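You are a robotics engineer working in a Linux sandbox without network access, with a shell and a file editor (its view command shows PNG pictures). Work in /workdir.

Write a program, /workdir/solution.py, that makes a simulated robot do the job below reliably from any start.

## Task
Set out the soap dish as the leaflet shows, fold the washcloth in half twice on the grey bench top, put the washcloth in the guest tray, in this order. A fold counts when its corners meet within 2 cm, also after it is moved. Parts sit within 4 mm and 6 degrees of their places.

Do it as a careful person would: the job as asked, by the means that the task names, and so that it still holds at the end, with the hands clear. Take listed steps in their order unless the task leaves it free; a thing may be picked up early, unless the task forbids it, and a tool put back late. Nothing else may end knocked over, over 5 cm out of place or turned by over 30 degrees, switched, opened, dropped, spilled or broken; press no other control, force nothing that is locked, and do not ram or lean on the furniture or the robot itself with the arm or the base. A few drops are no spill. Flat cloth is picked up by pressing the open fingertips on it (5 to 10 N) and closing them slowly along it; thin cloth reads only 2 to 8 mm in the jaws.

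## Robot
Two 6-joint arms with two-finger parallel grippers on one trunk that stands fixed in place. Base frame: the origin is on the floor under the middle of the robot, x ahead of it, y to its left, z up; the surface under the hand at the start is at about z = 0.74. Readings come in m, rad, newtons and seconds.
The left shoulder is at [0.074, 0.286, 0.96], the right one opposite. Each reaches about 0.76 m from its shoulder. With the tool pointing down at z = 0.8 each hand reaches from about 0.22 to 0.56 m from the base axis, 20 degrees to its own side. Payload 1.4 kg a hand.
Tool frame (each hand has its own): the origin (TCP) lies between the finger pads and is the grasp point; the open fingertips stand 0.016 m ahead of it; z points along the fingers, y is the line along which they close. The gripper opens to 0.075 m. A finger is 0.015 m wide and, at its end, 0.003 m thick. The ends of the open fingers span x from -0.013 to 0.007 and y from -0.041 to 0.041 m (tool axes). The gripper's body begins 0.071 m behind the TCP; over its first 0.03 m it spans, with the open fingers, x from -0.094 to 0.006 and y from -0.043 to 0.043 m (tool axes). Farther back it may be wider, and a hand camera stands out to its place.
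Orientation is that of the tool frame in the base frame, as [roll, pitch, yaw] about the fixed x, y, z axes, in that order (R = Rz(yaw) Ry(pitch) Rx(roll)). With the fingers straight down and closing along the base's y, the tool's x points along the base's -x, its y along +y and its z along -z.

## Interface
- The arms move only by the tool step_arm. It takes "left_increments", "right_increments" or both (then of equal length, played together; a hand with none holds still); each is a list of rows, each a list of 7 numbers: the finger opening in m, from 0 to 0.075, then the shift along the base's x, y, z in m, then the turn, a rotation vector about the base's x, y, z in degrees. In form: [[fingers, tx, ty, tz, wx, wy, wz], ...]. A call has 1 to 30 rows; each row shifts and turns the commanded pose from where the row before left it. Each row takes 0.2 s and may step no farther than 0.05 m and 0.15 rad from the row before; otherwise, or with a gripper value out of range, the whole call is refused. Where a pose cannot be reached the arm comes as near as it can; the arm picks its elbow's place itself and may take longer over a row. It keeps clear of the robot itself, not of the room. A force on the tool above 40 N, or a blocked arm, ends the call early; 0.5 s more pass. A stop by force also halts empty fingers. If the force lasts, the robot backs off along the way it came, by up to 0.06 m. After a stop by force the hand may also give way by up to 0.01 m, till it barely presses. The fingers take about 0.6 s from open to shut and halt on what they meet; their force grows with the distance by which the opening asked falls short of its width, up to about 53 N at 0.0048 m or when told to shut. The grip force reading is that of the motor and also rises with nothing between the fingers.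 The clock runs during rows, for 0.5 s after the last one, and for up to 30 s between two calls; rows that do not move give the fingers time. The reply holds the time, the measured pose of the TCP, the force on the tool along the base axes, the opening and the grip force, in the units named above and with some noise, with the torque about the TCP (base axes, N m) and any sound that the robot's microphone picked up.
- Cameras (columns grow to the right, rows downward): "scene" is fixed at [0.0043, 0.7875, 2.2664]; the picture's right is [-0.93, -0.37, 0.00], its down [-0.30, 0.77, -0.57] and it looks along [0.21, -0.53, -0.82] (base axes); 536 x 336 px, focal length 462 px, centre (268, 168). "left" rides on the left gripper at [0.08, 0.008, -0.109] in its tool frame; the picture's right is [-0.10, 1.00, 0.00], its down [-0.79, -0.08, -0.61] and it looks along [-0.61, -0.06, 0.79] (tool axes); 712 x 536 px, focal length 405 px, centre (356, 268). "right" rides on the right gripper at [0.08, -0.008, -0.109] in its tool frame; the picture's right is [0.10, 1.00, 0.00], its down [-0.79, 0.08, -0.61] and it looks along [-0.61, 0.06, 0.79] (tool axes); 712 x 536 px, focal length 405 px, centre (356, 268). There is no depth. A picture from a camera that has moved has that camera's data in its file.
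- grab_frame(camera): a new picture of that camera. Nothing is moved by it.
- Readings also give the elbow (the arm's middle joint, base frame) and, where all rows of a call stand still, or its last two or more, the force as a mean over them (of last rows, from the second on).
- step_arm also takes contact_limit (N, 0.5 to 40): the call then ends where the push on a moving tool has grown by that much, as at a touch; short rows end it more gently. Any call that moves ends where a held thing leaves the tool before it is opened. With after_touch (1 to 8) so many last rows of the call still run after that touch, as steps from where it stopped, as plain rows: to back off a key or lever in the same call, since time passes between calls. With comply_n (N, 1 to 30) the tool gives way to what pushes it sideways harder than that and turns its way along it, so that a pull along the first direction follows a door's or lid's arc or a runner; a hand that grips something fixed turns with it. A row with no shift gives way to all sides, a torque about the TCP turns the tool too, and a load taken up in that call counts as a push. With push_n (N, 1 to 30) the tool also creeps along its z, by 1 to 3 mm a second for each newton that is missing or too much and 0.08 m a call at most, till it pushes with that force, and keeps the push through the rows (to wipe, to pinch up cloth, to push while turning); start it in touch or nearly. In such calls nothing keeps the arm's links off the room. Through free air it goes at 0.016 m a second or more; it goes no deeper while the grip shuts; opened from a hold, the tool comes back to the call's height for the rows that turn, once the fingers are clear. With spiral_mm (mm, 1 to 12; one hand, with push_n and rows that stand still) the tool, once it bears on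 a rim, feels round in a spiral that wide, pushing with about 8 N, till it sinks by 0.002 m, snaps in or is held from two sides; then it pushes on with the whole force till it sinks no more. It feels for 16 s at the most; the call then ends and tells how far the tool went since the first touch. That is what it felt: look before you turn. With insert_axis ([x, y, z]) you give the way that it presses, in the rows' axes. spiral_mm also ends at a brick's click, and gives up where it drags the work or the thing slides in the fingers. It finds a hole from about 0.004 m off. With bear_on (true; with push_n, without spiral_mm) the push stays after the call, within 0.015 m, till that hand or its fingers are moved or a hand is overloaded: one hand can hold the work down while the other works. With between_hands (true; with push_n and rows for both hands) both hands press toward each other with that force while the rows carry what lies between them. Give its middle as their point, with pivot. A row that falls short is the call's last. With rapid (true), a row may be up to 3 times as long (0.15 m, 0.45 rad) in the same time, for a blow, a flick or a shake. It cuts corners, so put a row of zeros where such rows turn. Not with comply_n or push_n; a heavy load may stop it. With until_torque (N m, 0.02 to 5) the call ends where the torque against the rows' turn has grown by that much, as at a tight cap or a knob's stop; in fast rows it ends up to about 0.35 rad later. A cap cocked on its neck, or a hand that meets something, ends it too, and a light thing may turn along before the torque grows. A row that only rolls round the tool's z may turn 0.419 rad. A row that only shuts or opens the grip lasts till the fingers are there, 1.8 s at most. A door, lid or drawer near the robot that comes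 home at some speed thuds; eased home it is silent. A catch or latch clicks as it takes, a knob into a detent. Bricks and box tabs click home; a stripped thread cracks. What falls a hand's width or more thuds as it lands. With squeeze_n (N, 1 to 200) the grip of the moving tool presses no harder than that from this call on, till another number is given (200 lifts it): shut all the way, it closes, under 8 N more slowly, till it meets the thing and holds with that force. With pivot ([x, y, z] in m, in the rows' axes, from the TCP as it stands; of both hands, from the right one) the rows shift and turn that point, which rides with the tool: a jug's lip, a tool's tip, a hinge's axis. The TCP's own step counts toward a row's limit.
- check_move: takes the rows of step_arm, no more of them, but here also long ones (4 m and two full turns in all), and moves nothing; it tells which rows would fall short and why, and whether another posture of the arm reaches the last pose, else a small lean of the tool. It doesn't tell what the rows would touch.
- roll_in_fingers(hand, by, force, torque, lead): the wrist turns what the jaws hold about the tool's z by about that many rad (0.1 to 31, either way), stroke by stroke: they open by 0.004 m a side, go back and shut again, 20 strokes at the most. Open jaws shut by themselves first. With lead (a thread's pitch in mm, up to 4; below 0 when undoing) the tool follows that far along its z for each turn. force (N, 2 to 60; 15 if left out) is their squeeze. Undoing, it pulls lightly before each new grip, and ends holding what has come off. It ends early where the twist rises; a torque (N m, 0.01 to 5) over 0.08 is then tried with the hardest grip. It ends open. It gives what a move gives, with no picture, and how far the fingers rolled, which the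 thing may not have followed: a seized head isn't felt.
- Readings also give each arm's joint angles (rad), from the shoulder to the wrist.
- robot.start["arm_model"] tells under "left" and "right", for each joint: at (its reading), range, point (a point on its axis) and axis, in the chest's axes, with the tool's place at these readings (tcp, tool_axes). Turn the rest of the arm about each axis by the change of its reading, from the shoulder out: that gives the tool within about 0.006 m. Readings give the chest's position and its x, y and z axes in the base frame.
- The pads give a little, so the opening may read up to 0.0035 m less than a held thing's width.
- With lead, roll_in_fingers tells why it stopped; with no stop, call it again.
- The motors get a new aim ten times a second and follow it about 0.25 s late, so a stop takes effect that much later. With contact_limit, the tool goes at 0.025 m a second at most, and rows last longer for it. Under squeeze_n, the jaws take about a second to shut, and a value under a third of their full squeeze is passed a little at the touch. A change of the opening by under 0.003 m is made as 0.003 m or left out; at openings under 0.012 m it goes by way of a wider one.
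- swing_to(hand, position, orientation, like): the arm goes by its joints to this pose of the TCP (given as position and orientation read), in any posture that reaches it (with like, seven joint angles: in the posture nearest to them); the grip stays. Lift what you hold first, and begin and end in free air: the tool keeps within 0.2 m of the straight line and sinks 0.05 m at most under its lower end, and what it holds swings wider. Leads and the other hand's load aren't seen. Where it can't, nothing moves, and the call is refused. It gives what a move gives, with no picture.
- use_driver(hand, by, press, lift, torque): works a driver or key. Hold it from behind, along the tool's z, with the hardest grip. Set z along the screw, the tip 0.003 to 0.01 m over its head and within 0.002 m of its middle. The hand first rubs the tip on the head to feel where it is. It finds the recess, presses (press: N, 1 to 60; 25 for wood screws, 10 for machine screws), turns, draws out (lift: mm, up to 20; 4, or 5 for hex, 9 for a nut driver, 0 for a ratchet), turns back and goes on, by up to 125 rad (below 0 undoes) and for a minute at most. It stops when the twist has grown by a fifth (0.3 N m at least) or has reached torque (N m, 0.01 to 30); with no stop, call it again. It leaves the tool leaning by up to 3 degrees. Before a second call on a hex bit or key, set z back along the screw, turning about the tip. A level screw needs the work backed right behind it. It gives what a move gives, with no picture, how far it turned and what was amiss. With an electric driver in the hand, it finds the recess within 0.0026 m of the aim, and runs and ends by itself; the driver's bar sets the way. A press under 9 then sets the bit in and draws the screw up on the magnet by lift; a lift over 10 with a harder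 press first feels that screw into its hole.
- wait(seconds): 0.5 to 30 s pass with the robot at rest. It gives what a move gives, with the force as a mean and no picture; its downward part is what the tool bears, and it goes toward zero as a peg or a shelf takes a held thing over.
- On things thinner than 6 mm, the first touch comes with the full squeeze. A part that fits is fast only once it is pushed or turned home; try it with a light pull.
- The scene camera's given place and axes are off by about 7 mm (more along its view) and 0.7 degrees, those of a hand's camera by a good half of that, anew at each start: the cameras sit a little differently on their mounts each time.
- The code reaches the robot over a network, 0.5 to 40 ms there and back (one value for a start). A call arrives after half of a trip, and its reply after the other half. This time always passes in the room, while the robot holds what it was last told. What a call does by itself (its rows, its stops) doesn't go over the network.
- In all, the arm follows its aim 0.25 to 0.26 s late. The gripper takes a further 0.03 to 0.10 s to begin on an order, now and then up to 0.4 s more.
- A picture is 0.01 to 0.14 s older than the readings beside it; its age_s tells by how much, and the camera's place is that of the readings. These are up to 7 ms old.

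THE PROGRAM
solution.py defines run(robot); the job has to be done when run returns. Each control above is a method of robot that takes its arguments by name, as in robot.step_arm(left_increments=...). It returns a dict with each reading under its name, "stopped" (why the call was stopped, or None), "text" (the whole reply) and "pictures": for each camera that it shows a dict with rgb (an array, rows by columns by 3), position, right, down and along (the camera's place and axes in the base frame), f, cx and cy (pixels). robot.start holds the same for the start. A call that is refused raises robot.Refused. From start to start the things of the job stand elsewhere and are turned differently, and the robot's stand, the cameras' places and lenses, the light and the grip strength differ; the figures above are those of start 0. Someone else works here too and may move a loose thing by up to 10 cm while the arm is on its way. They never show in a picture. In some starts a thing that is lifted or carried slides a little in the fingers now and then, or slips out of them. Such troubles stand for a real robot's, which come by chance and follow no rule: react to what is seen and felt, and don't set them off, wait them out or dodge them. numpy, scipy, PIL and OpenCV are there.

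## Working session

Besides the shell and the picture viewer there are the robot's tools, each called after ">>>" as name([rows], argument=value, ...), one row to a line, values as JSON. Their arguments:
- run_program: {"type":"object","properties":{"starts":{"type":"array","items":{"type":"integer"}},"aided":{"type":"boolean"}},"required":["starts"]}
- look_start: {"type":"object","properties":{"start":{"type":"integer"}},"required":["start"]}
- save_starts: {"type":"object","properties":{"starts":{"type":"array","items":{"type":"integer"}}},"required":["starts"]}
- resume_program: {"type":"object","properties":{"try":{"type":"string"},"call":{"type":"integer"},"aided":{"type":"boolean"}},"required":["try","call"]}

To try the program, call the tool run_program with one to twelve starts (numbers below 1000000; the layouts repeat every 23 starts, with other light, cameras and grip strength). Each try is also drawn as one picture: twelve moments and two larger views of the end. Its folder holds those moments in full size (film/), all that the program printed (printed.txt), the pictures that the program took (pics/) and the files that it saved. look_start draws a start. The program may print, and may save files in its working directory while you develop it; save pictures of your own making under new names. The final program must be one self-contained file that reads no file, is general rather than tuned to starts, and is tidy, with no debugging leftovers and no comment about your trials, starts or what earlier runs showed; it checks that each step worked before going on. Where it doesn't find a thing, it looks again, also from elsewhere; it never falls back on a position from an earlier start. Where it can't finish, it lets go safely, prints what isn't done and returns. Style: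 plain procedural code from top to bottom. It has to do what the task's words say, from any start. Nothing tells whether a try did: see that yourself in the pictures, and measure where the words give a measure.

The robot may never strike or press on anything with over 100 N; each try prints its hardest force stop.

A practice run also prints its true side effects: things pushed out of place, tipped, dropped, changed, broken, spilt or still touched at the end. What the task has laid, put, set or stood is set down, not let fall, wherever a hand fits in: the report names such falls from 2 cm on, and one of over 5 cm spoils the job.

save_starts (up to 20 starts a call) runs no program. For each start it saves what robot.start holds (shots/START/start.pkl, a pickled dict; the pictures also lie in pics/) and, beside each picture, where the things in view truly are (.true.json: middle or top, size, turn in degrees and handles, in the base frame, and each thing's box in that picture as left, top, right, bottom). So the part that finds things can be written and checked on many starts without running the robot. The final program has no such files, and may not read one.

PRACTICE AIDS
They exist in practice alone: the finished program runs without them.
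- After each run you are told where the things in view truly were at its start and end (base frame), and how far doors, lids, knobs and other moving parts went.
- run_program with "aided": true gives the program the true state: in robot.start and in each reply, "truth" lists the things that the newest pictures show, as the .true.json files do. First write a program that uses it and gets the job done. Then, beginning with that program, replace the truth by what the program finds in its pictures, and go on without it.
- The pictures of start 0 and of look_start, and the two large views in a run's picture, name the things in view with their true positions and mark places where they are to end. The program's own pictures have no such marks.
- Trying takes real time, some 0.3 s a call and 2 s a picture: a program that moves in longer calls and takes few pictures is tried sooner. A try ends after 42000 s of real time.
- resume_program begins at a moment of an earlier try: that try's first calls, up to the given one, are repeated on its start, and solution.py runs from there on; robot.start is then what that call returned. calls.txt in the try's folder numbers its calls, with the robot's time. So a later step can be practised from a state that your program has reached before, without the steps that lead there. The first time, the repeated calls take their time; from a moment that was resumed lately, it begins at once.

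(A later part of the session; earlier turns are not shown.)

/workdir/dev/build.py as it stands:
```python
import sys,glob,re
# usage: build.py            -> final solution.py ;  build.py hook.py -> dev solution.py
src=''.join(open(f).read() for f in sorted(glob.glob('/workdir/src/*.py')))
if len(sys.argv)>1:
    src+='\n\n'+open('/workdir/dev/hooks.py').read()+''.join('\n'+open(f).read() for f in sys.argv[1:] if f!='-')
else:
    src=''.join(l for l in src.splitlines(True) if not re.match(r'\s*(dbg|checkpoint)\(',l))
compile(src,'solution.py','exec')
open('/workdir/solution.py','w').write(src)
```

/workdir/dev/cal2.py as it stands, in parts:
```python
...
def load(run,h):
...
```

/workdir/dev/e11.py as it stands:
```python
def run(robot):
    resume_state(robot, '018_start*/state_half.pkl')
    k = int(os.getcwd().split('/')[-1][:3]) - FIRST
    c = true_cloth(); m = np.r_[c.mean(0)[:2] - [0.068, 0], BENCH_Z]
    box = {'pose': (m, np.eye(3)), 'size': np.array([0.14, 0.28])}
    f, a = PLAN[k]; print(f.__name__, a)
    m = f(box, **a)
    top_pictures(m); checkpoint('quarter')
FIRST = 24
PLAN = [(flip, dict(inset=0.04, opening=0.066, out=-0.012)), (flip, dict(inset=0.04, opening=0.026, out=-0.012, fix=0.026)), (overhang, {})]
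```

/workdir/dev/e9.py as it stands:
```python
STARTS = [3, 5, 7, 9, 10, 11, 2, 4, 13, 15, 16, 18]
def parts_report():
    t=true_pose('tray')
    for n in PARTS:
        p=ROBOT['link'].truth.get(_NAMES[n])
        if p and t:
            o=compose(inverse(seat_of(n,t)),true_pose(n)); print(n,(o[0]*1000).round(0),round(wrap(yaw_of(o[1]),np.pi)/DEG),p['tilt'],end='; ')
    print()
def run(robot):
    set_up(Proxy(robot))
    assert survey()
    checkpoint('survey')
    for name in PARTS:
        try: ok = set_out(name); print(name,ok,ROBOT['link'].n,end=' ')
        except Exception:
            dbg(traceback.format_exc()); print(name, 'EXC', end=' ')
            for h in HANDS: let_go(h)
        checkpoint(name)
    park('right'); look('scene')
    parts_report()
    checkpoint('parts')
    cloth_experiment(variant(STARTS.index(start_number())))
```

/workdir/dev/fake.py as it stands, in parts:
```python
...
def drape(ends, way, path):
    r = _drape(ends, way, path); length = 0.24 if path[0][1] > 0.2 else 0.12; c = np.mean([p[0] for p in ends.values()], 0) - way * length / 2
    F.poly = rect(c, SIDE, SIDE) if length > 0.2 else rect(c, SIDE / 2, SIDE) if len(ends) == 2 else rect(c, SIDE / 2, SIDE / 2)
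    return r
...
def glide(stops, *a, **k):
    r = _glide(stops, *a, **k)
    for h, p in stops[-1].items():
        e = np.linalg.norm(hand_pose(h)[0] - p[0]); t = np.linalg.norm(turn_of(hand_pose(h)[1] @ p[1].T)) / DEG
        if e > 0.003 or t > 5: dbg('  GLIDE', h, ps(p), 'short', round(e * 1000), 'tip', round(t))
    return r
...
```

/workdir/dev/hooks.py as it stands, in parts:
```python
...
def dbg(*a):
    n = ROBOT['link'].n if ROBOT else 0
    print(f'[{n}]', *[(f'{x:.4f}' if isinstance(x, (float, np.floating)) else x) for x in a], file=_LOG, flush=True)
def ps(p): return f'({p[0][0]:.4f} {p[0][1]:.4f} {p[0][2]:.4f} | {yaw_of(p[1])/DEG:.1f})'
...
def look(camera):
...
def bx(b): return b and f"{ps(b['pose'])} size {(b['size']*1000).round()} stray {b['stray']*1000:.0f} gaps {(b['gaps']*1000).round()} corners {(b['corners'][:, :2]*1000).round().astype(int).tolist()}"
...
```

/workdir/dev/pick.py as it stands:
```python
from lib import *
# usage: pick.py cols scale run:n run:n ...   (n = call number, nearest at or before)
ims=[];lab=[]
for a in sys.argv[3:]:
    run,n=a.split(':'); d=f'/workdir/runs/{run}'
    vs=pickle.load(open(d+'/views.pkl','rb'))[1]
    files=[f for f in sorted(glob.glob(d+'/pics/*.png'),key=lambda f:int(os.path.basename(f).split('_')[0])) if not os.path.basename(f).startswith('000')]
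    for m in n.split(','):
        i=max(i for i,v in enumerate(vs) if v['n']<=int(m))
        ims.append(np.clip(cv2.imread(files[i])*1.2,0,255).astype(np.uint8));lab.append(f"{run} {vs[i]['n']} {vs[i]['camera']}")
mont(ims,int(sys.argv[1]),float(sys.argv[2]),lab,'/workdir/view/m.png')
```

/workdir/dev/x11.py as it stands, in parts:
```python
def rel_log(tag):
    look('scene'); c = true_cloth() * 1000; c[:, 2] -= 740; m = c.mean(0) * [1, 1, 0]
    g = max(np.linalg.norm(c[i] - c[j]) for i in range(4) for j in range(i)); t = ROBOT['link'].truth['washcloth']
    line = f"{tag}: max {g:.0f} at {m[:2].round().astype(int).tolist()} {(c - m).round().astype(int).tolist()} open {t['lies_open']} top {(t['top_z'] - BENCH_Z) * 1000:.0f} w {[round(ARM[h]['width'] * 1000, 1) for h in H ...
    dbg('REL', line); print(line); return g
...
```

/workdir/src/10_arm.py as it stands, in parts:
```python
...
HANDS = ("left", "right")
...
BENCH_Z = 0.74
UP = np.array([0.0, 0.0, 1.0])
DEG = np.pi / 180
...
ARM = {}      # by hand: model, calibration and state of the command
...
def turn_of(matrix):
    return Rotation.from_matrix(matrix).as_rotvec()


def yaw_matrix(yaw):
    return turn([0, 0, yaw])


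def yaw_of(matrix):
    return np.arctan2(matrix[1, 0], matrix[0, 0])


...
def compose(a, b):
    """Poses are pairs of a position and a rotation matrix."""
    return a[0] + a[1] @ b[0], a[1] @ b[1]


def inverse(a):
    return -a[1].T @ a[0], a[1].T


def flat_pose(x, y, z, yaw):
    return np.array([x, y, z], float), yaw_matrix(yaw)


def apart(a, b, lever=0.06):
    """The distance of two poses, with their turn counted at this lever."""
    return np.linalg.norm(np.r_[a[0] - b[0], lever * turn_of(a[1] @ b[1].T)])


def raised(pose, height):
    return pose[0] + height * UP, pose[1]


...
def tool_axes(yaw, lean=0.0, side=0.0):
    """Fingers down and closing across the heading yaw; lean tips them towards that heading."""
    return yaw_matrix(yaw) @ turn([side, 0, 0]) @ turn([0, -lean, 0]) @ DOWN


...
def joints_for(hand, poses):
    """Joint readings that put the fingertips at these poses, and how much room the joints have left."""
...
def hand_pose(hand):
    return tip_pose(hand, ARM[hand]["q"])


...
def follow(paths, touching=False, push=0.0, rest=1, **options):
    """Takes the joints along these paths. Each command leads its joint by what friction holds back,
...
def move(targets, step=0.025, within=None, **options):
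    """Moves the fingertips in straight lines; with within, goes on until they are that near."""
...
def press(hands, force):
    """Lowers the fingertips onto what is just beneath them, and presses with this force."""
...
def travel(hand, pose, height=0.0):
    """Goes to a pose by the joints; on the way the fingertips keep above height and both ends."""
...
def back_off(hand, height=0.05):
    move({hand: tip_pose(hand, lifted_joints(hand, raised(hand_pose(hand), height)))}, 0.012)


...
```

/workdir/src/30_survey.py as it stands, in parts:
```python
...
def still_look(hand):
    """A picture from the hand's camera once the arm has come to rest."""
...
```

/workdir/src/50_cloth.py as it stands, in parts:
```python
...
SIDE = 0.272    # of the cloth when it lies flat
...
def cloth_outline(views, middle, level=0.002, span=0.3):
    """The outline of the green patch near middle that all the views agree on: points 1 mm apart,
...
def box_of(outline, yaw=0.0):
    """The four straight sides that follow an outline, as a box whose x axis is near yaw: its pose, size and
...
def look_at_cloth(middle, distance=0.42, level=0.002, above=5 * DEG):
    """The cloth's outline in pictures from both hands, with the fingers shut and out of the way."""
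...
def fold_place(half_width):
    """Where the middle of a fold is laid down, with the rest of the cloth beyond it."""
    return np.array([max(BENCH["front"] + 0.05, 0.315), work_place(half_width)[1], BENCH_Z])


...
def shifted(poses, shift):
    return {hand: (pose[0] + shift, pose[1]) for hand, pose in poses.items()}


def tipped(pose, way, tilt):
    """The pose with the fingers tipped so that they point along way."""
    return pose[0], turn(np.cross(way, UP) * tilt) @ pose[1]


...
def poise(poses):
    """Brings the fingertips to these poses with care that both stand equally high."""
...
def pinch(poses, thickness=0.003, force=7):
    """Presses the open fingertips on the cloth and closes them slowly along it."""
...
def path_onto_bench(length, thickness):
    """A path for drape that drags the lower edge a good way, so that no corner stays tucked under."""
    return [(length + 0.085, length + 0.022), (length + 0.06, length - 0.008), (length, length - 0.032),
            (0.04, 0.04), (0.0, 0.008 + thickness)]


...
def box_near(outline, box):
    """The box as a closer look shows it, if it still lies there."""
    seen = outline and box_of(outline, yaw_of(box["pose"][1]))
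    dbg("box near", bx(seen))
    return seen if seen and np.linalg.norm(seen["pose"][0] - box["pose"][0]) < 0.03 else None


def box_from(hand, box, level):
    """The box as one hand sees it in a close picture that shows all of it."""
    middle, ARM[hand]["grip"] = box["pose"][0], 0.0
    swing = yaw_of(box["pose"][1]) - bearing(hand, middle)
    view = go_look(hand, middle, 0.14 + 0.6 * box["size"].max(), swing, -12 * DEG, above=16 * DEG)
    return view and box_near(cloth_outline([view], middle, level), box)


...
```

>>> resume_program(try="018_start3", call=352, aided=true)

```text
start 3: the program ran to its end; ended at 633 s after 38 calls; force stops 0; side effects: none; picture: runs/024_start3/film.png
truly, at the start (base frame, m): guest tray middle [0.457, -0.316, 0.753], turned -164.0 degrees; soap dish middle [0.338, 0.227, 0.749], turned -88.0 degrees; slatted soap rest middle [0.631, 0.085, 0.751], turned 18.0 degrees; soap bar middle [0.445, 0.214, 0.753], turned 98.0 degrees; washcloth middle [0.459, 0.01, 0.758], its own corners [[0.491, 0.012, 0.743], [0.538, -0.087, 0.743], [0.317, 0.005, 0.746], [0.462, 0.153, 0.744]], 43% lying open; grey bench top top [0.635, -0.45, 0.74], turned -90.0 degrees; guest tray top [0.446, -0.278, 0.745], turned -164.0 degrees
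truly, at the end (base frame, m): guest tray middle [0.459, -0.322, 0.753], turned -163.0 degrees; soap dish middle [0.488, -0.418, 0.754], turned -163.0 degrees; slatted soap rest middle [0.487, -0.417, 0.76], turned 17.0 degrees; soap bar middle [0.488, -0.419, 0.784], turned 17.0 degrees; washcloth middle [0.392, 0.081, 0.755], its own corners [[0.465, 0.15, 0.746], [0.453, 0.073, 0.78], [0.45, 0.066, 0.771], [0.457, 0.157, 0.743]], 26% lying open; grey bench top top [0.635, -0.45, 0.74], turned -90.0 degrees; guest tray top [0.448, -0.284, 0.745], turned -163.0 degrees
flip {'inset': 0.04, 'opening': 0.066, 'out': -0.012}
pinched: max 228 at [459, 18] [[9, 107, 7], [-4, -114, 6], [-5, -108, 3], [1, 114, 3]] open 0.44 top 39 w [8.6, 0.0]
over: max 150 at [454, 83] [[11, 65, 6], [-6, -71, 48], [-9, -65, 41], [3, 72, 3]] open 0.28 top 83 w [8.5, 0.0]
down: max 101 at [454, 108] [[10, 42, 6], [-6, -47, 34], [-8, -44, 27], [2, 49, 3]] open 0.26 top 55 w [8.2, 0.0]
open: max 106 at [456, 105] [[9, 45, 6], [-3, -49, 34], [-7, -47, 28], [1, 52, 3]] open 0.26 top 50 w [30.2, 0.0]
quarter: max 95 at [456, 112] [[9, 38, 6], [-3, -38, 40], [-6, -46, 31], [1, 46, 3]] open 0.26 top 58 w [30.2, 0.0]
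```

>>> resume_program(try="018_start3", call=352, aided=true)

```text
start 3: the program ran to its end; ended at 673 s after 64 calls; force stops 0; side effects: none; picture: runs/025_start3/film.png
truly, at the start (base frame, m): guest tray middle [0.457, -0.316, 0.753], turned -164.0 degrees; soap dish middle [0.338, 0.227, 0.749], turned -88.0 degrees; slatted soap rest middle [0.631, 0.085, 0.751], turned 18.0 degrees; soap bar middle [0.445, 0.214, 0.753], turned 98.0 degrees; washcloth middle [0.459, 0.01, 0.758], its own corners [[0.491, 0.012, 0.743], [0.538, -0.087, 0.743], [0.317, 0.005, 0.746], [0.462, 0.153, 0.744]], 43% lying open; grey bench top top [0.635, -0.45, 0.74], turned -90.0 degrees; guest tray top [0.446, -0.278, 0.745], turned -164.0 degrees
truly, at the end (base frame, m): guest tray middle [0.459, -0.322, 0.753], turned -163.0 degrees; soap dish middle [0.488, -0.418, 0.754], turned -163.0 degrees; slatted soap rest middle [0.487, -0.417, 0.76], turned 17.0 degrees; soap bar middle [0.488, -0.419, 0.784], turned 17.0 degrees; washcloth middle [0.355, 0.158, 0.752], its own corners [[0.349, 0.26, 0.747], [0.35, 0.228, 0.783], [0.497, 0.128, 0.763], [0.337, 0.262, 0.743]], 35% lying open; grey bench top top [0.635, -0.45, 0.74], turned -90.0 degrees; guest tray top [0.448, -0.284, 0.745], turned -163.0 degrees
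flip {'inset': 0.04, 'opening': 0.026, 'out': -0.012, 'fix': 0.026}
pinched: max 271 at [452, 12] [[10, 128, 7], [-6, -130, 11], [-5, -134, 5], [1, 136, 3]] open 0.47 top 27 w [3.4, 0.0]
over: max 272 at [452, 42] [[10, 98, 7], [-8, -38, 80], [-2, -166, 5], [0, 106, 3]] open 0.41 top 98 w [3.2, 0.0]
down: max 208 at [462, 85] [[0, 57, 7], [-20, 15, 27], [29, -138, 15], [-9, 66, 3]] open 0.34 top 38 w [3.2, 0.0]
open: max 213 at [462, 84] [[0, 58, 7], [-18, 20, 36], [28, -144, 8], [-9, 66, 3]] open 0.35 top 43 w [30.2, 0.0]
quarter: max 213 at [462, 85] [[0, 57, 7], [-19, 20, 37], [28, -144, 8], [-9, 66, 3]] open 0.35 top 40 w [30.2, 0.0]
repinched: max 224 at [464, 81] [[0, 60, 7], [-18, 22, 35], [28, -152, 3], [-10, 69, 3]] open 0.36 top 38 w [0.0, 0.0]
pulled: max 162 at [383, 212] [[-18, 38, 7], [-21, 6, 43], [70, -86, 5], [-30, 42, 3]] open 0.3 top 43 w [0.0, 0.0]
fixed: max 210 at [383, 220] [[-34, 40, 7], [-33, 8, 43], [114, -92, 23], [-46, 42, 3]] open 0.35 top 43 w [30.0, 0.0]
```

```bash
cd /workdir/dev; grep -n "over\|pressed\|closed" ../runs/024_start3/dbg.txt | cut -c1-150; python3 pick.py 3 0.6 024_start3:367,370,373,376,384,390
```

```text
3:[362] over l: along 0.9 across -0.6 z 11.7 tilt 0.13 yaw 0.0 w 66.0 | 
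4:[365] pressed l: along 1.7 across -1.5 z 6.5 tilt 0.53 yaw -0.2 w 66.0 | 
6:[367] pressed l: along -1.7 across 0.3 z 8.1 tilt -0.14 yaw -0.4 w 65.7 | 
7:[368] closed l: along -2.2 across 0.3 z 7.7 tilt -0.27 yaw -0.5 w 8.6 | 
9:[373] REL over: max 150 at [454, 83] [[11, 65, 6], [-6, -71, 48], [-9, -65, 41], [3, 72, 3]] open 0.28 top 83 w [8.5, 0.0]
```

View /workdir/view/m.png

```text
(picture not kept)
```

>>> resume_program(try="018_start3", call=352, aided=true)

```text
start 3: the program ran to its end; ended at 645 s after 44 calls; force stops 0; side effects: none; picture: runs/026_start3/film.png
truly, at the start (base frame, m): guest tray middle [0.457, -0.316, 0.753], turned -164.0 degrees; soap dish middle [0.338, 0.227, 0.749], turned -88.0 degrees; slatted soap rest middle [0.631, 0.085, 0.751], turned 18.0 degrees; soap bar middle [0.445, 0.214, 0.753], turned 98.0 degrees; washcloth middle [0.459, 0.01, 0.758], its own corners [[0.491, 0.012, 0.743], [0.538, -0.087, 0.743], [0.317, 0.005, 0.746], [0.462, 0.153, 0.744]], 43% lying open; grey bench top top [0.635, -0.45, 0.74], turned -90.0 degrees; guest tray top [0.446, -0.278, 0.745], turned -164.0 degrees
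truly, at the end (base frame, m): guest tray middle [0.459, -0.322, 0.753], turned -163.0 degrees; soap dish middle [0.488, -0.418, 0.754], turned -163.0 degrees; slatted soap rest middle [0.487, -0.417, 0.76], turned 17.0 degrees; soap bar middle [0.488, -0.419, 0.784], turned 17.0 degrees; washcloth middle [0.388, 0.119, 0.754], its own corners [[0.462, 0.102, 0.759], [0.453, 0.03, 0.749], [0.449, 0.033, 0.743], [0.449, 0.078, 0.758]], 29% lying open; grey bench top top [0.635, -0.45, 0.74], turned -90.0 degrees; guest tray top [0.448, -0.284, 0.745], turned -163.0 degrees
overhang {}
dragged: max 279 at [449, 171] [[2, 137, 6], [5, -139, 10], [0, -137, 4], [-6, 140, 1]] open 0.51 top 27 w [69.9, 0.0]
pinched: max 278 at [450, 170] [[0, 132, 10], [4, -138, 10], [0, -134, 4], [-4, 140, 8]] open 0.5 top 28 w [2.2, 0.0]
over: max 177 at [453, 86] [[7, 16, 19], [0, -54, 10], [-4, -50, 4], [-2, 88, 115]] open 0.32 top 115 w [2.2, 0.0]
down: max 70 at [453, 51] [[8, 49, 18], [1, -20, 10], [-4, -17, 4], [-4, -11, 35]] open 0.25 top 57 w [2.2, 0.0]
quarter: max 73 at [453, 61] [[9, 41, 19], [0, -31, 9], [-4, -28, 3], [-4, 17, 18]] open 0.29 top 45 w [30.2, 0.0]
```

```bash
cd /workdir/dev; cut -c1-200 ../runs/026_start3/dbg.txt | grep -v REL; python3 - <<'E'
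import pickle
print([(v['n'],v['camera']) for v in pickle.load(open('/workdir/runs/026_start3/views.pkl','rb'))[1] if v['camera']!='scene'])
E
python3 - <<'E'
import pickle,subprocess
n=[str(v['n']) for v in pickle.load(open('/workdir/runs/026_start3/views.pkl','rb'))[1] if v['camera']!='scene']
subprocess.run(['python3','pick.py','3','0.6','026_start3:'+','.join(n[2:11])])
E
```

```text
[352] restored (np.float64(0.0005360059427865941), '/workdir/runs/018_start3/state_half.pkl')
[356] box near (0.3928 0.0225 0.7400 | -0.0) size [139. 283.] stray 4 gaps [1. 4. 5. 2.] corners [[320, -120], [463, -118], [462, 164], [326, 164]]
[371] box near (0.3895 0.1713 0.7400 | -0.3) size [140. 285.] stray 4 gaps [1. 4. 4. 3.] corners [[316, 28], [459, 29], [460, 314], [323, 314]]
[396] CHECKPOINT quarter call 396 cpu 1.6212
[(356, 'left'), (359, 'left'), (365, 'left'), (371, 'left'), (373, 'left'), (376, 'left'), (378, 'left'), (381, 'left'), (384, 'left'), (391, 'left'), (395, 'right')]
```

View /workdir/view/m.png

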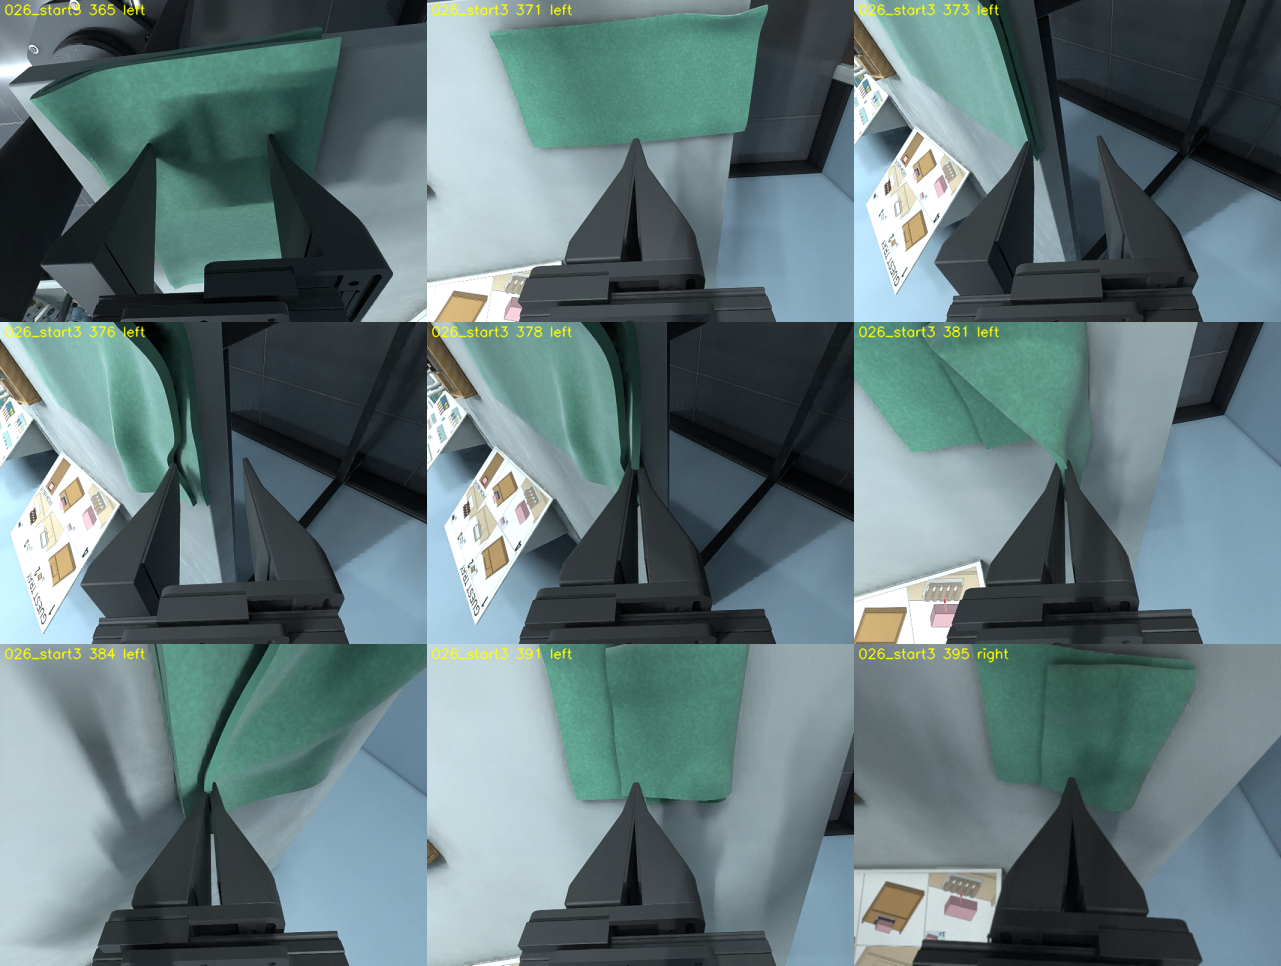

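```bash
cd /workdir
cat > dev/x13.py <<'E'
def slide(hand, grip, frame, goal, thickness):
    """Presses the open fingertips on the cloth and slides it, so that frame comes to goal."""
    held = compose(inverse(frame), grip)
    ARM[hand]['grip'] = 0.07
    travel(hand, raised(grip, 0.05), 0.84)
    poise({hand: raised(grip, thickness + 0.007)}); move({hand: raised(grip, thickness - 0.002)}, 0.005, touching=True); press([hand], 3)
    z = hand_pose(hand)[0][2] - BENCH_Z
    angle = turn_of(goal[1] @ frame[1].T)[2]
    count = 2 + int(apart(grip, compose(goal, held), 0.1) / 0.008)
    shares = np.arange(1, count + 1) / count
    arc = np.cumsum([yaw_matrix(angle * (s - 0.5 / count - 0.5)) @ (goal[0] - frame[0]) for s in shares], 0)
    arc *= np.linalg.norm(goal[0] - frame[0]) / np.linalg.norm(arc[-1])
    poses = [raised(compose((frame[0] + a, yaw_matrix(angle * s) @ frame[1]), held), z) for a, s in zip(arc, shares)]
    q, room = joints_for(hand, poses); dbg('slide room', room.min())
    follow({hand: q}, push=3)
    look(hand); back_off(hand, 0.06)
def turn_strip(box, angle=-80):
    seen = box_from('left', box, 0.006); middle, axes = seen['pose']
    grip = middle + axes @ [0.015, 0.075, 0], yaw_matrix(yaw_of(axes)) @ tool_axes(-25 * DEG, 0)
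    goal = flat_pose(0.43, middle[1], BENCH_Z, angle * DEG)
    slide('left', grip, seen['pose'], goal, 0.006); rel_log('turned')
    return {'pose': goal, 'size': seen['size']}
def tent2(box, opening=0.07, lean=30, tilt=30, insets=(0.018, 0.02), offset=0.0):
    outline = look_at_cloth(box['pose'][0], 0.36, 0.006)
    box = box_of(outline, yaw_of(box['pose'][1]) + np.pi / 2); dbg('turned', bx(box))
    def grip(hand, box):
        side = 1 if hand == 'left' else -1; axes = box['pose'][1]
        point = box['corners'][[2, 3] if hand == 'left' else [0, 1]].mean(0) + axes @ [offset, -side * insets[hand == 'right'], 0]
        return point, tool_axes(yaw_of(axes) - side * np.pi / 2, lean * DEG)
    poses = {}
    for hand in HANDS:
        ARM[hand]['grip'] = 0.0
        side = 1 if hand == 'left' else -1
        pose = grip(hand, box)
        travel(hand, (pose[0] + side * 0.06 * box['pose'][1][:, 1] + 0.13 * UP, pose[1]), 0.84)
        seen = box_near(cloth_outline([still_look(hand)], box['pose'][0], 0.006), box)
        poses[hand] = grip(hand, seen or box); ARM[hand]['grip'] = opening
    dbg('fold 2 at', [ps(p) for p in poses.values()])
    glide([shifted(poses, 0.04 * UP)])
    pinch(poses, 0.006); look('left'); look('right'); rel_log('pinched')
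    length = SIDE / 2 - opening / 2 + 0.003
    glide([shifted(poses, (length + 0.04) * UP)], rest=3); rel_log('lifted'); look('left'); look('right')
    half = np.linalg.norm(poses['left'][0] - poses['right'][0]) / 2 + 0.001
    middle = fold_place(SIDE / 4)
    ends = {hand: tipped((middle + side * half * Y, tool_axes(-side * np.pi / 2, lean * DEG)), X, tilt * DEG) for hand, side in zip(HANDS, (1, -1))}
    drape(ends, -X, path_onto_bench(length, 0.011)); rel_log('quarter')
    return middle + 0.04 * X
def both(box, angle=-80, **k): return tent2(turn_strip(box, angle), **k)
E
sed -i 's/^FIRST = .*/FIRST = 27/; s/^PLAN = .*/PLAN = [(both, {})]/' dev/e11.py
python3 dev/build.py dev/x11.py dev/x13.py dev/e11.py
python3 dev/fake.py 018_start3 "
F.poly=rect(np.array([0.39,0.023,0.74]),0.136,0.272); park('right'); box={'pose': (np.array([0.39,0.023,0.74]), np.eye(3)), 'size': np.array([0.14, 0.28])}
b=turn_strip(box); F.poly=rect(np.zeros(3),0.136,0.272)@b['pose'][1].T+b['pose'][0]; tent2(b)" | tail -3; grep "GLIDE\|room\|turned\|near\|fold 2" /tmp/fake_start0/dbg.txt | cut -c1-200
```

```text
lifted: max 0 at [284, 67] [[0, 0, 0], [0, 0, 0], [0, 0, 0], [0, 0, 0]] open 1.0 top 54 w [4.0, 4.0]
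quarter: max 0 at [328, -116] [[0, 0, 0], [0, 0, 0], [0, 0, 0], [0, 0, 0]] open 1.0 top 54 w [30.0, 30.0]
time 65.50000000000003 calls 322
[282] box near (0.3887 0.0232 0.7400 | -0.1) size [135. 269.] stray 1 gaps [1. 2. 1. 1.] corners [[321, -111], [456, -112], [456, 158], [321, 158]]
[286] slide room -0.3035
[290] REL turned: max 0 at [322, -113] [[0, 0, 0], [0, 0, 0], [0, 0, 0], [0, 0, 0]] open 1.0 top 54 w [70.0, 50.0]
[297] turned (0.4288 0.0229 0.7400 | 9.9) size [269. 135.] stray 2 gaps [0. 2. 3. 1.] corners [[308, -64], [573, -23], [549, 116], [285, 63]]
[300] box near (0.4294 0.0277 0.7400 | 10.1) size [267. 135.] stray 1 gaps [1. 1. 1. 1.] corners [[310, -62], [573, -15], [549, 117], [286, 71]]
[303] box near (0.4309 0.0188 0.7400 | 10.0) size [267. 134.] stray 1 gaps [1. 1. 1. 0.] corners [[311, -71], [574, -24], [551, 108], [288, 62]]
[303] fold 2 at ['(0.4208 0.0762 0.7400 | 100.1)', '(0.4391 -0.0276 0.7400 | -80.0)']
```

```bash
cd /workdir; sed -i 's/tool_axes(-25 \* DEG, 0)/tool_axes(45 * DEG, 16 * DEG)/' dev/x13.py
python3 dev/build.py dev/x11.py dev/x13.py dev/e11.py
python3 dev/fake.py 018_start3 "
F.poly=rect(np.array([0.39,0.023,0.74]),0.136,0.272); park('right'); box={'pose': (np.array([0.39,0.023,0.74]), np.eye(3)), 'size': np.array([0.14, 0.28])}
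b=turn_strip(box); F.poly=rect(np.zeros(3),0.136,0.272)@b['pose'][1].T+b['pose'][0]; tent2(b)" | tail -1; grep "GLIDE\|room" /tmp/fake_start0/dbg.txt | cut -c1-200
```

```text
time 63.70000000000002 calls 322
[286] slide room 0.4440
```

>>> resume_program(try="018_start3", call=352, aided=true)

```text
start 3: the program ran to its end; ended at 683 s after 64 calls; force stops 0; side effects: none; picture: runs/027_start3/film.png
truly, at the start (base frame, m): guest tray middle [0.457, -0.316, 0.753], turned -164.0 degrees; soap dish middle [0.338, 0.227, 0.749], turned -88.0 degrees; slatted soap rest middle [0.631, 0.085, 0.751], turned 18.0 degrees; soap bar middle [0.445, 0.214, 0.753], turned 98.0 degrees; washcloth middle [0.459, 0.01, 0.758], its own corners [[0.491, 0.012, 0.743], [0.538, -0.087, 0.743], [0.317, 0.005, 0.746], [0.462, 0.153, 0.744]], 43% lying open; grey bench top top [0.635, -0.45, 0.74], turned -90.0 degrees; guest tray top [0.446, -0.278, 0.745], turned -164.0 degrees
truly, at the end (base frame, m): guest tray middle [0.459, -0.322, 0.753], turned -163.0 degrees; soap dish middle [0.488, -0.418, 0.754], turned -163.0 degrees; slatted soap rest middle [0.487, -0.417, 0.76], turned 17.0 degrees; soap bar middle [0.488, -0.419, 0.784], turned 17.0 degrees; washcloth middle [0.362, 0.027, 0.753], its own corners [[0.436, -0.007, 0.748], [0.394, -0.077, 0.743], [0.402, -0.07, 0.749], [0.446, 0.016, 0.754]], 32% lying open; grey bench top top [0.635, -0.45, 0.74], turned -90.0 degrees; guest tray top [0.448, -0.284, 0.745], turned -163.0 degrees
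both {}
turned: max 245 at [476, -56] [[104, 58, 6], [-104, -65, 10], [-104, -60, 4], [104, 66, 3]] open 0.49 top 36 w [69.9, 0.0]
pinched: max 186 at [484, -51] [[73, 41, 6], [-75, -50, 10], [-76, -46, 4], [79, 54, 3]] open 0.37 top 44 w [13.4, 9.7]
lifted: max 80 at [472, -34] [[6, 12, 38], [-16, -36, 65], [6, -6, 52], [4, 30, 25]] open 0.14 top 175 w [13.3, 9.6]
quarter: max 107 at [420, -34] [[16, 28, 8], [-26, -42, 3], [-18, -36, 9], [26, 50, 14]] open 0.32 top 35 w [29.8, 30.4]
```

```bash
cd /workdir/dev; cut -c1-220 ../runs/027_start3/dbg.txt; cat > hp.py <<'E'
import pickle,subprocess,sys
# usage: hp.py run cols scale [from to] : montage of the hand-camera pictures
run=sys.argv[1]; n=[str(v['n']) for v in pickle.load(open(f'/workdir/runs/{run}/views.pkl','rb'))[1] if v['camera']!='scene']
if len(sys.argv)>4: n=[m for m in n if int(sys.argv[4])<=int(m)<=int(sys.argv[5])]
subprocess.run(['python3','/workdir/dev/pick.py',sys.argv[2],sys.argv[3],run+':'+','.join(n)],cwd='/workdir/dev')
E
python3 hp.py 027_start3 4 0.55
```

```text
[352] restored (np.float64(0.0005360059427865941), '/workdir/runs/018_start3/state_half.pkl')
[356] box near (0.3928 0.0223 0.7400 | -0.0) size [139. 283.] stray 5 gaps [1. 4. 5. 2.] corners [[321, -120], [463, -118], [462, 164], [326, 164]]
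[362] slide room 0.4350
[366] REL turned: max 245 at [476, -56] [[104, 58, 6], [-104, -65, 10], [-104, -60, 4], [104, 66, 3]] open 0.49 top 36 w [69.9, 0.0]
[374] turned (0.4427 0.0044 0.7400 | 31.5) size [266. 137.] stray 13 gaps [ 2.  7.  7. 10.] corners [[372, -122], [586, 15], [528, 130], [284, -5]]
[377] box near (0.4508 -0.0094 0.7400 | 17.8) size [250. 163.] stray 33 gaps [ 1. 33. 26.  8.] corners [[367, -124], [567, -55], [563, 139], [307, 2]]
[380] box near (0.4356 0.0146 0.7400 | 30.8) size [277. 154.] stray 16 gaps [3. 0. 5. 2.] corners [[367, -121], [579, 16], [525, 163], [271, 1]]
[380] fold 2 at ['(0.4405 0.0535 0.7400 | 107.8)', '(0.4627 -0.0356 0.7400 | -59.2)']
[387] over l: along 2.7 across 1.8 z 13.9 tilt 0.59 yaw 0.1 w 69.9 | r: along 5.3 across 0.4 z 13.0 tilt 1.18 yaw 0.0 w 69.7 | 
[390] pressed l: along 3.7 across 2.3 z 7.2 tilt 0.74 yaw 0.1 w 69.7 | r: along 6.3 across 0.1 z 9.1 tilt 1.36 yaw -0.2 w 69.8 | 
[391] closed l: along 4.0 across 5.4 z 7.0 tilt 0.59 yaw 0.1 w 13.4 | r: along 2.4 across 4.3 z 9.2 tilt 0.58 yaw -0.6 w 9.7 | 
[394] REL pinched: max 186 at [484, -51] [[73, 41, 6], [-75, -50, 10], [-76, -46, 4], [79, 54, 3]] open 0.37 top 44 w [13.4, 9.7]
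[396] REL lifted: max 80 at [472, -34] [[6, 12, 38], [-16, -36, 65], [6, -6, 52], [4, 30, 25]] open 0.14 top 175 w [13.3, 9.6]
[400] CLOTH hanging [[516, 7, 15], [509, -48, 31], [538, -31, 30], [516, 22, 2]] d03 20 d12 34 d01 58 d23 64 d02 46 d13 76 open 0.1500 top 0.1410 w [0.0131, 0.0095] t 643.5000
[400] hanging  ['(0.5197 0.0710 0.8615 | 72.8)', '(0.5082 -0.0153 0.8542 | -66.6)']
[402] CLOTH draped [[423, -28, 5], [368, -73, 4], [377, -69, 11], [436, 1, 12]] d03 33 d12 12 d01 71 d23 92 d02 62 d13 101 open 0.2500 top 0.0470 w [0.0129, 0.0094] t 647.8000
[402] draped l: along 3.4 across 2.5 z 5.2 tilt 1.51 yaw -1.8 w 12.9 | r: along 9.2 across 4.5 z -0.5 tilt -0.74 yaw 6.3 w 9.4 |  
[405] REL quarter: max 107 at [420, -34] [[16, 28, 8], [-26, -42, 3], [-18, -36, 9], [26, 50, 14]] open 0.32 top 35 w [29.8, 30.4]
[416] CHECKPOINT quarter call 416 cpu 2.4198
```

View /workdir/view/m.png

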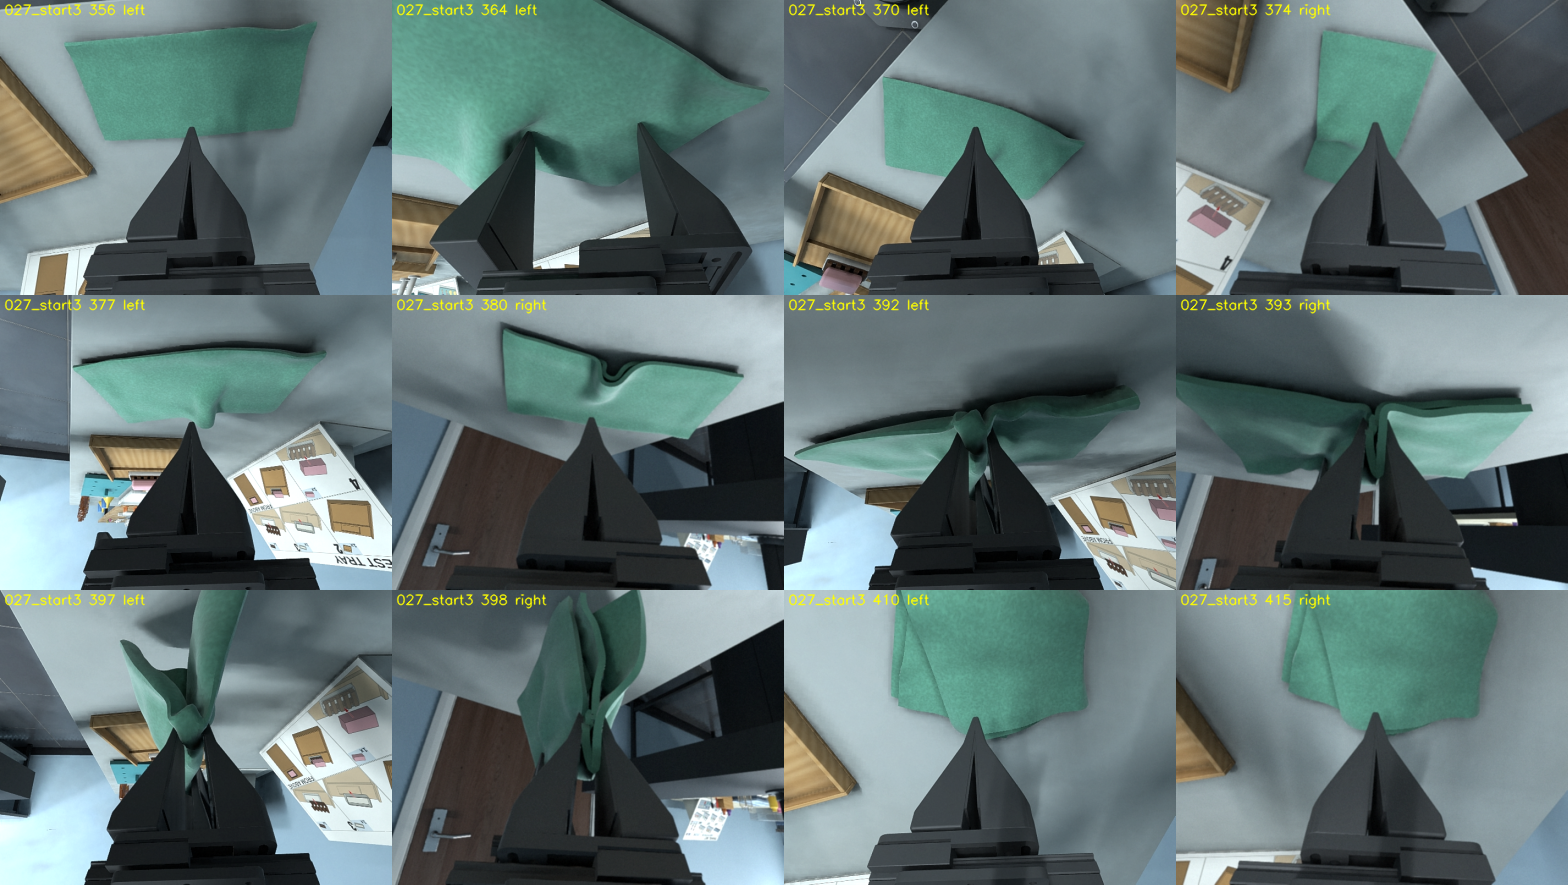

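```bash
cd /workdir; grep -n "take\|tilt3" dev/e9.py dev/x9.py | cut -c1-260; cd dev; python3 - <<'E'
import json,numpy as np
for s in range(23):
    T={}
    for c in ('scene','right','left'):
        for t in json.load(open(f'/workdir/shots/{s}/pics/000_{c}.true.json'))['things']: T[t['name']+('' if 'centre' in t else ' top')]=t
    t=T['guest tray']; b=T['grey bench top top']; y=np.radians(t['yaw']+90); d=np.array([np.cos(y),np.sin(y)]); c=np.array(t['centre'][:2])
    key=[k for k in b if k not in('name',)]
    p=b.get('top') or b.get('top_centre')
    w=c-0.039*d; edge=c[1]+abs(d[1])*0.142+abs(d[0])*0.103
    print(s,'well',w.round(2),'deck dir',round((t['yaw']+90+180)%360-180),'tray left',round(edge,2),'front',round(p[0]-0.34,3),'left',round(p[1]+0.74,2))
E
```

```text
dev/x9.py:52:    if take_folded(box):
dev/x9.py:53:        drape({'right': tipped((fold_place(SIDE / 4), tool_axes(np.pi / 2, 10 * DEG)), X, v['tilt3'] * DEG)}, -X, path_onto_bench(0.12, 0.011))
dev/x9.py:56:    TRY['take'] = v['take2']
dev/x9.py:57:    if take_folded(box): lay_in_tray()
dev/x9.py:62:KEYS = 'left right pre opening1 offset1 tilt1 opening2 offset2 tilt2 take take2 tilt3'.split()
0 well [ 0.45 -0.32] deck dir 33 tray left -0.13 front 0.245 left 0.29
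1 well [ 0.54 -0.36] deck dir -180 tray left -0.26 front 0.295 left 0.24
2 well [ 0.49 -0.26] deck dir -26 tray left -0.13 front 0.295 left 0.29
3 well [ 0.45 -0.28] deck dir -74 tray left -0.15 front 0.295 left 0.29
4 well [ 0.54 -0.3 ] deck dir 168 tray left -0.16 front 0.245 left 0.34
5 well [ 0.52 -0.18] deck dir 168 tray left -0.04 front 0.245 left 0.39
6 well [ 0.5  -0.23] deck dir -85 tray left -0.12 front 0.295 left 0.34
7 well [ 0.43 -0.23] deck dir 175 tray left -0.11 front 0.195 left 0.34
8 well [ 0.44 -0.29] deck dir -179 tray left -0.19 front 0.195 left 0.29
9 well [ 0.45 -0.22] deck dir 60 tray left -0.01 front 0.295 left 0.39
10 well [ 0.55 -0.33] deck dir 165 tray left -0.18 front 0.295 left 0.29
11 well [ 0.53 -0.38] deck dir 87 tray left -0.19 front 0.295 left 0.24
12 well [ 0.46 -0.27] deck dir 77 tray left -0.07 front 0.195 left 0.34
13 well [ 0.42 -0.33] deck dir -39 tray left -0.18 front 0.245 left 0.24
14 well [ 0.54 -0.26] deck dir -163 tray left -0.13 front 0.295 left 0.29
15 well [ 0.55 -0.33] deck dir -164 tray left -0.2 front 0.245 left 0.24
16 well [ 0.4  -0.17] deck dir -94 tray left -0.06 front 0.195 left 0.34
17 well [ 0.45 -0.37] deck dir -1 tray left -0.26 front 0.295 left 0.24
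18 well [ 0.56 -0.26] deck dir -122 tray left -0.12 front 0.295 left 0.29
19 well [ 0.41 -0.28] deck dir 13 tray left -0.14 front 0.245 left 0.34
20 well [ 0.5  -0.26] deck dir -173 tray left -0.14 front 0.195 left 0.29
21 well [ 0.48 -0.27] deck dir 77 tray left -0.07 front 0.245 left 0.34
22 well [ 0.56 -0.19] deck dir -176 tray left -0.08 front 0.245 left 0.39
```

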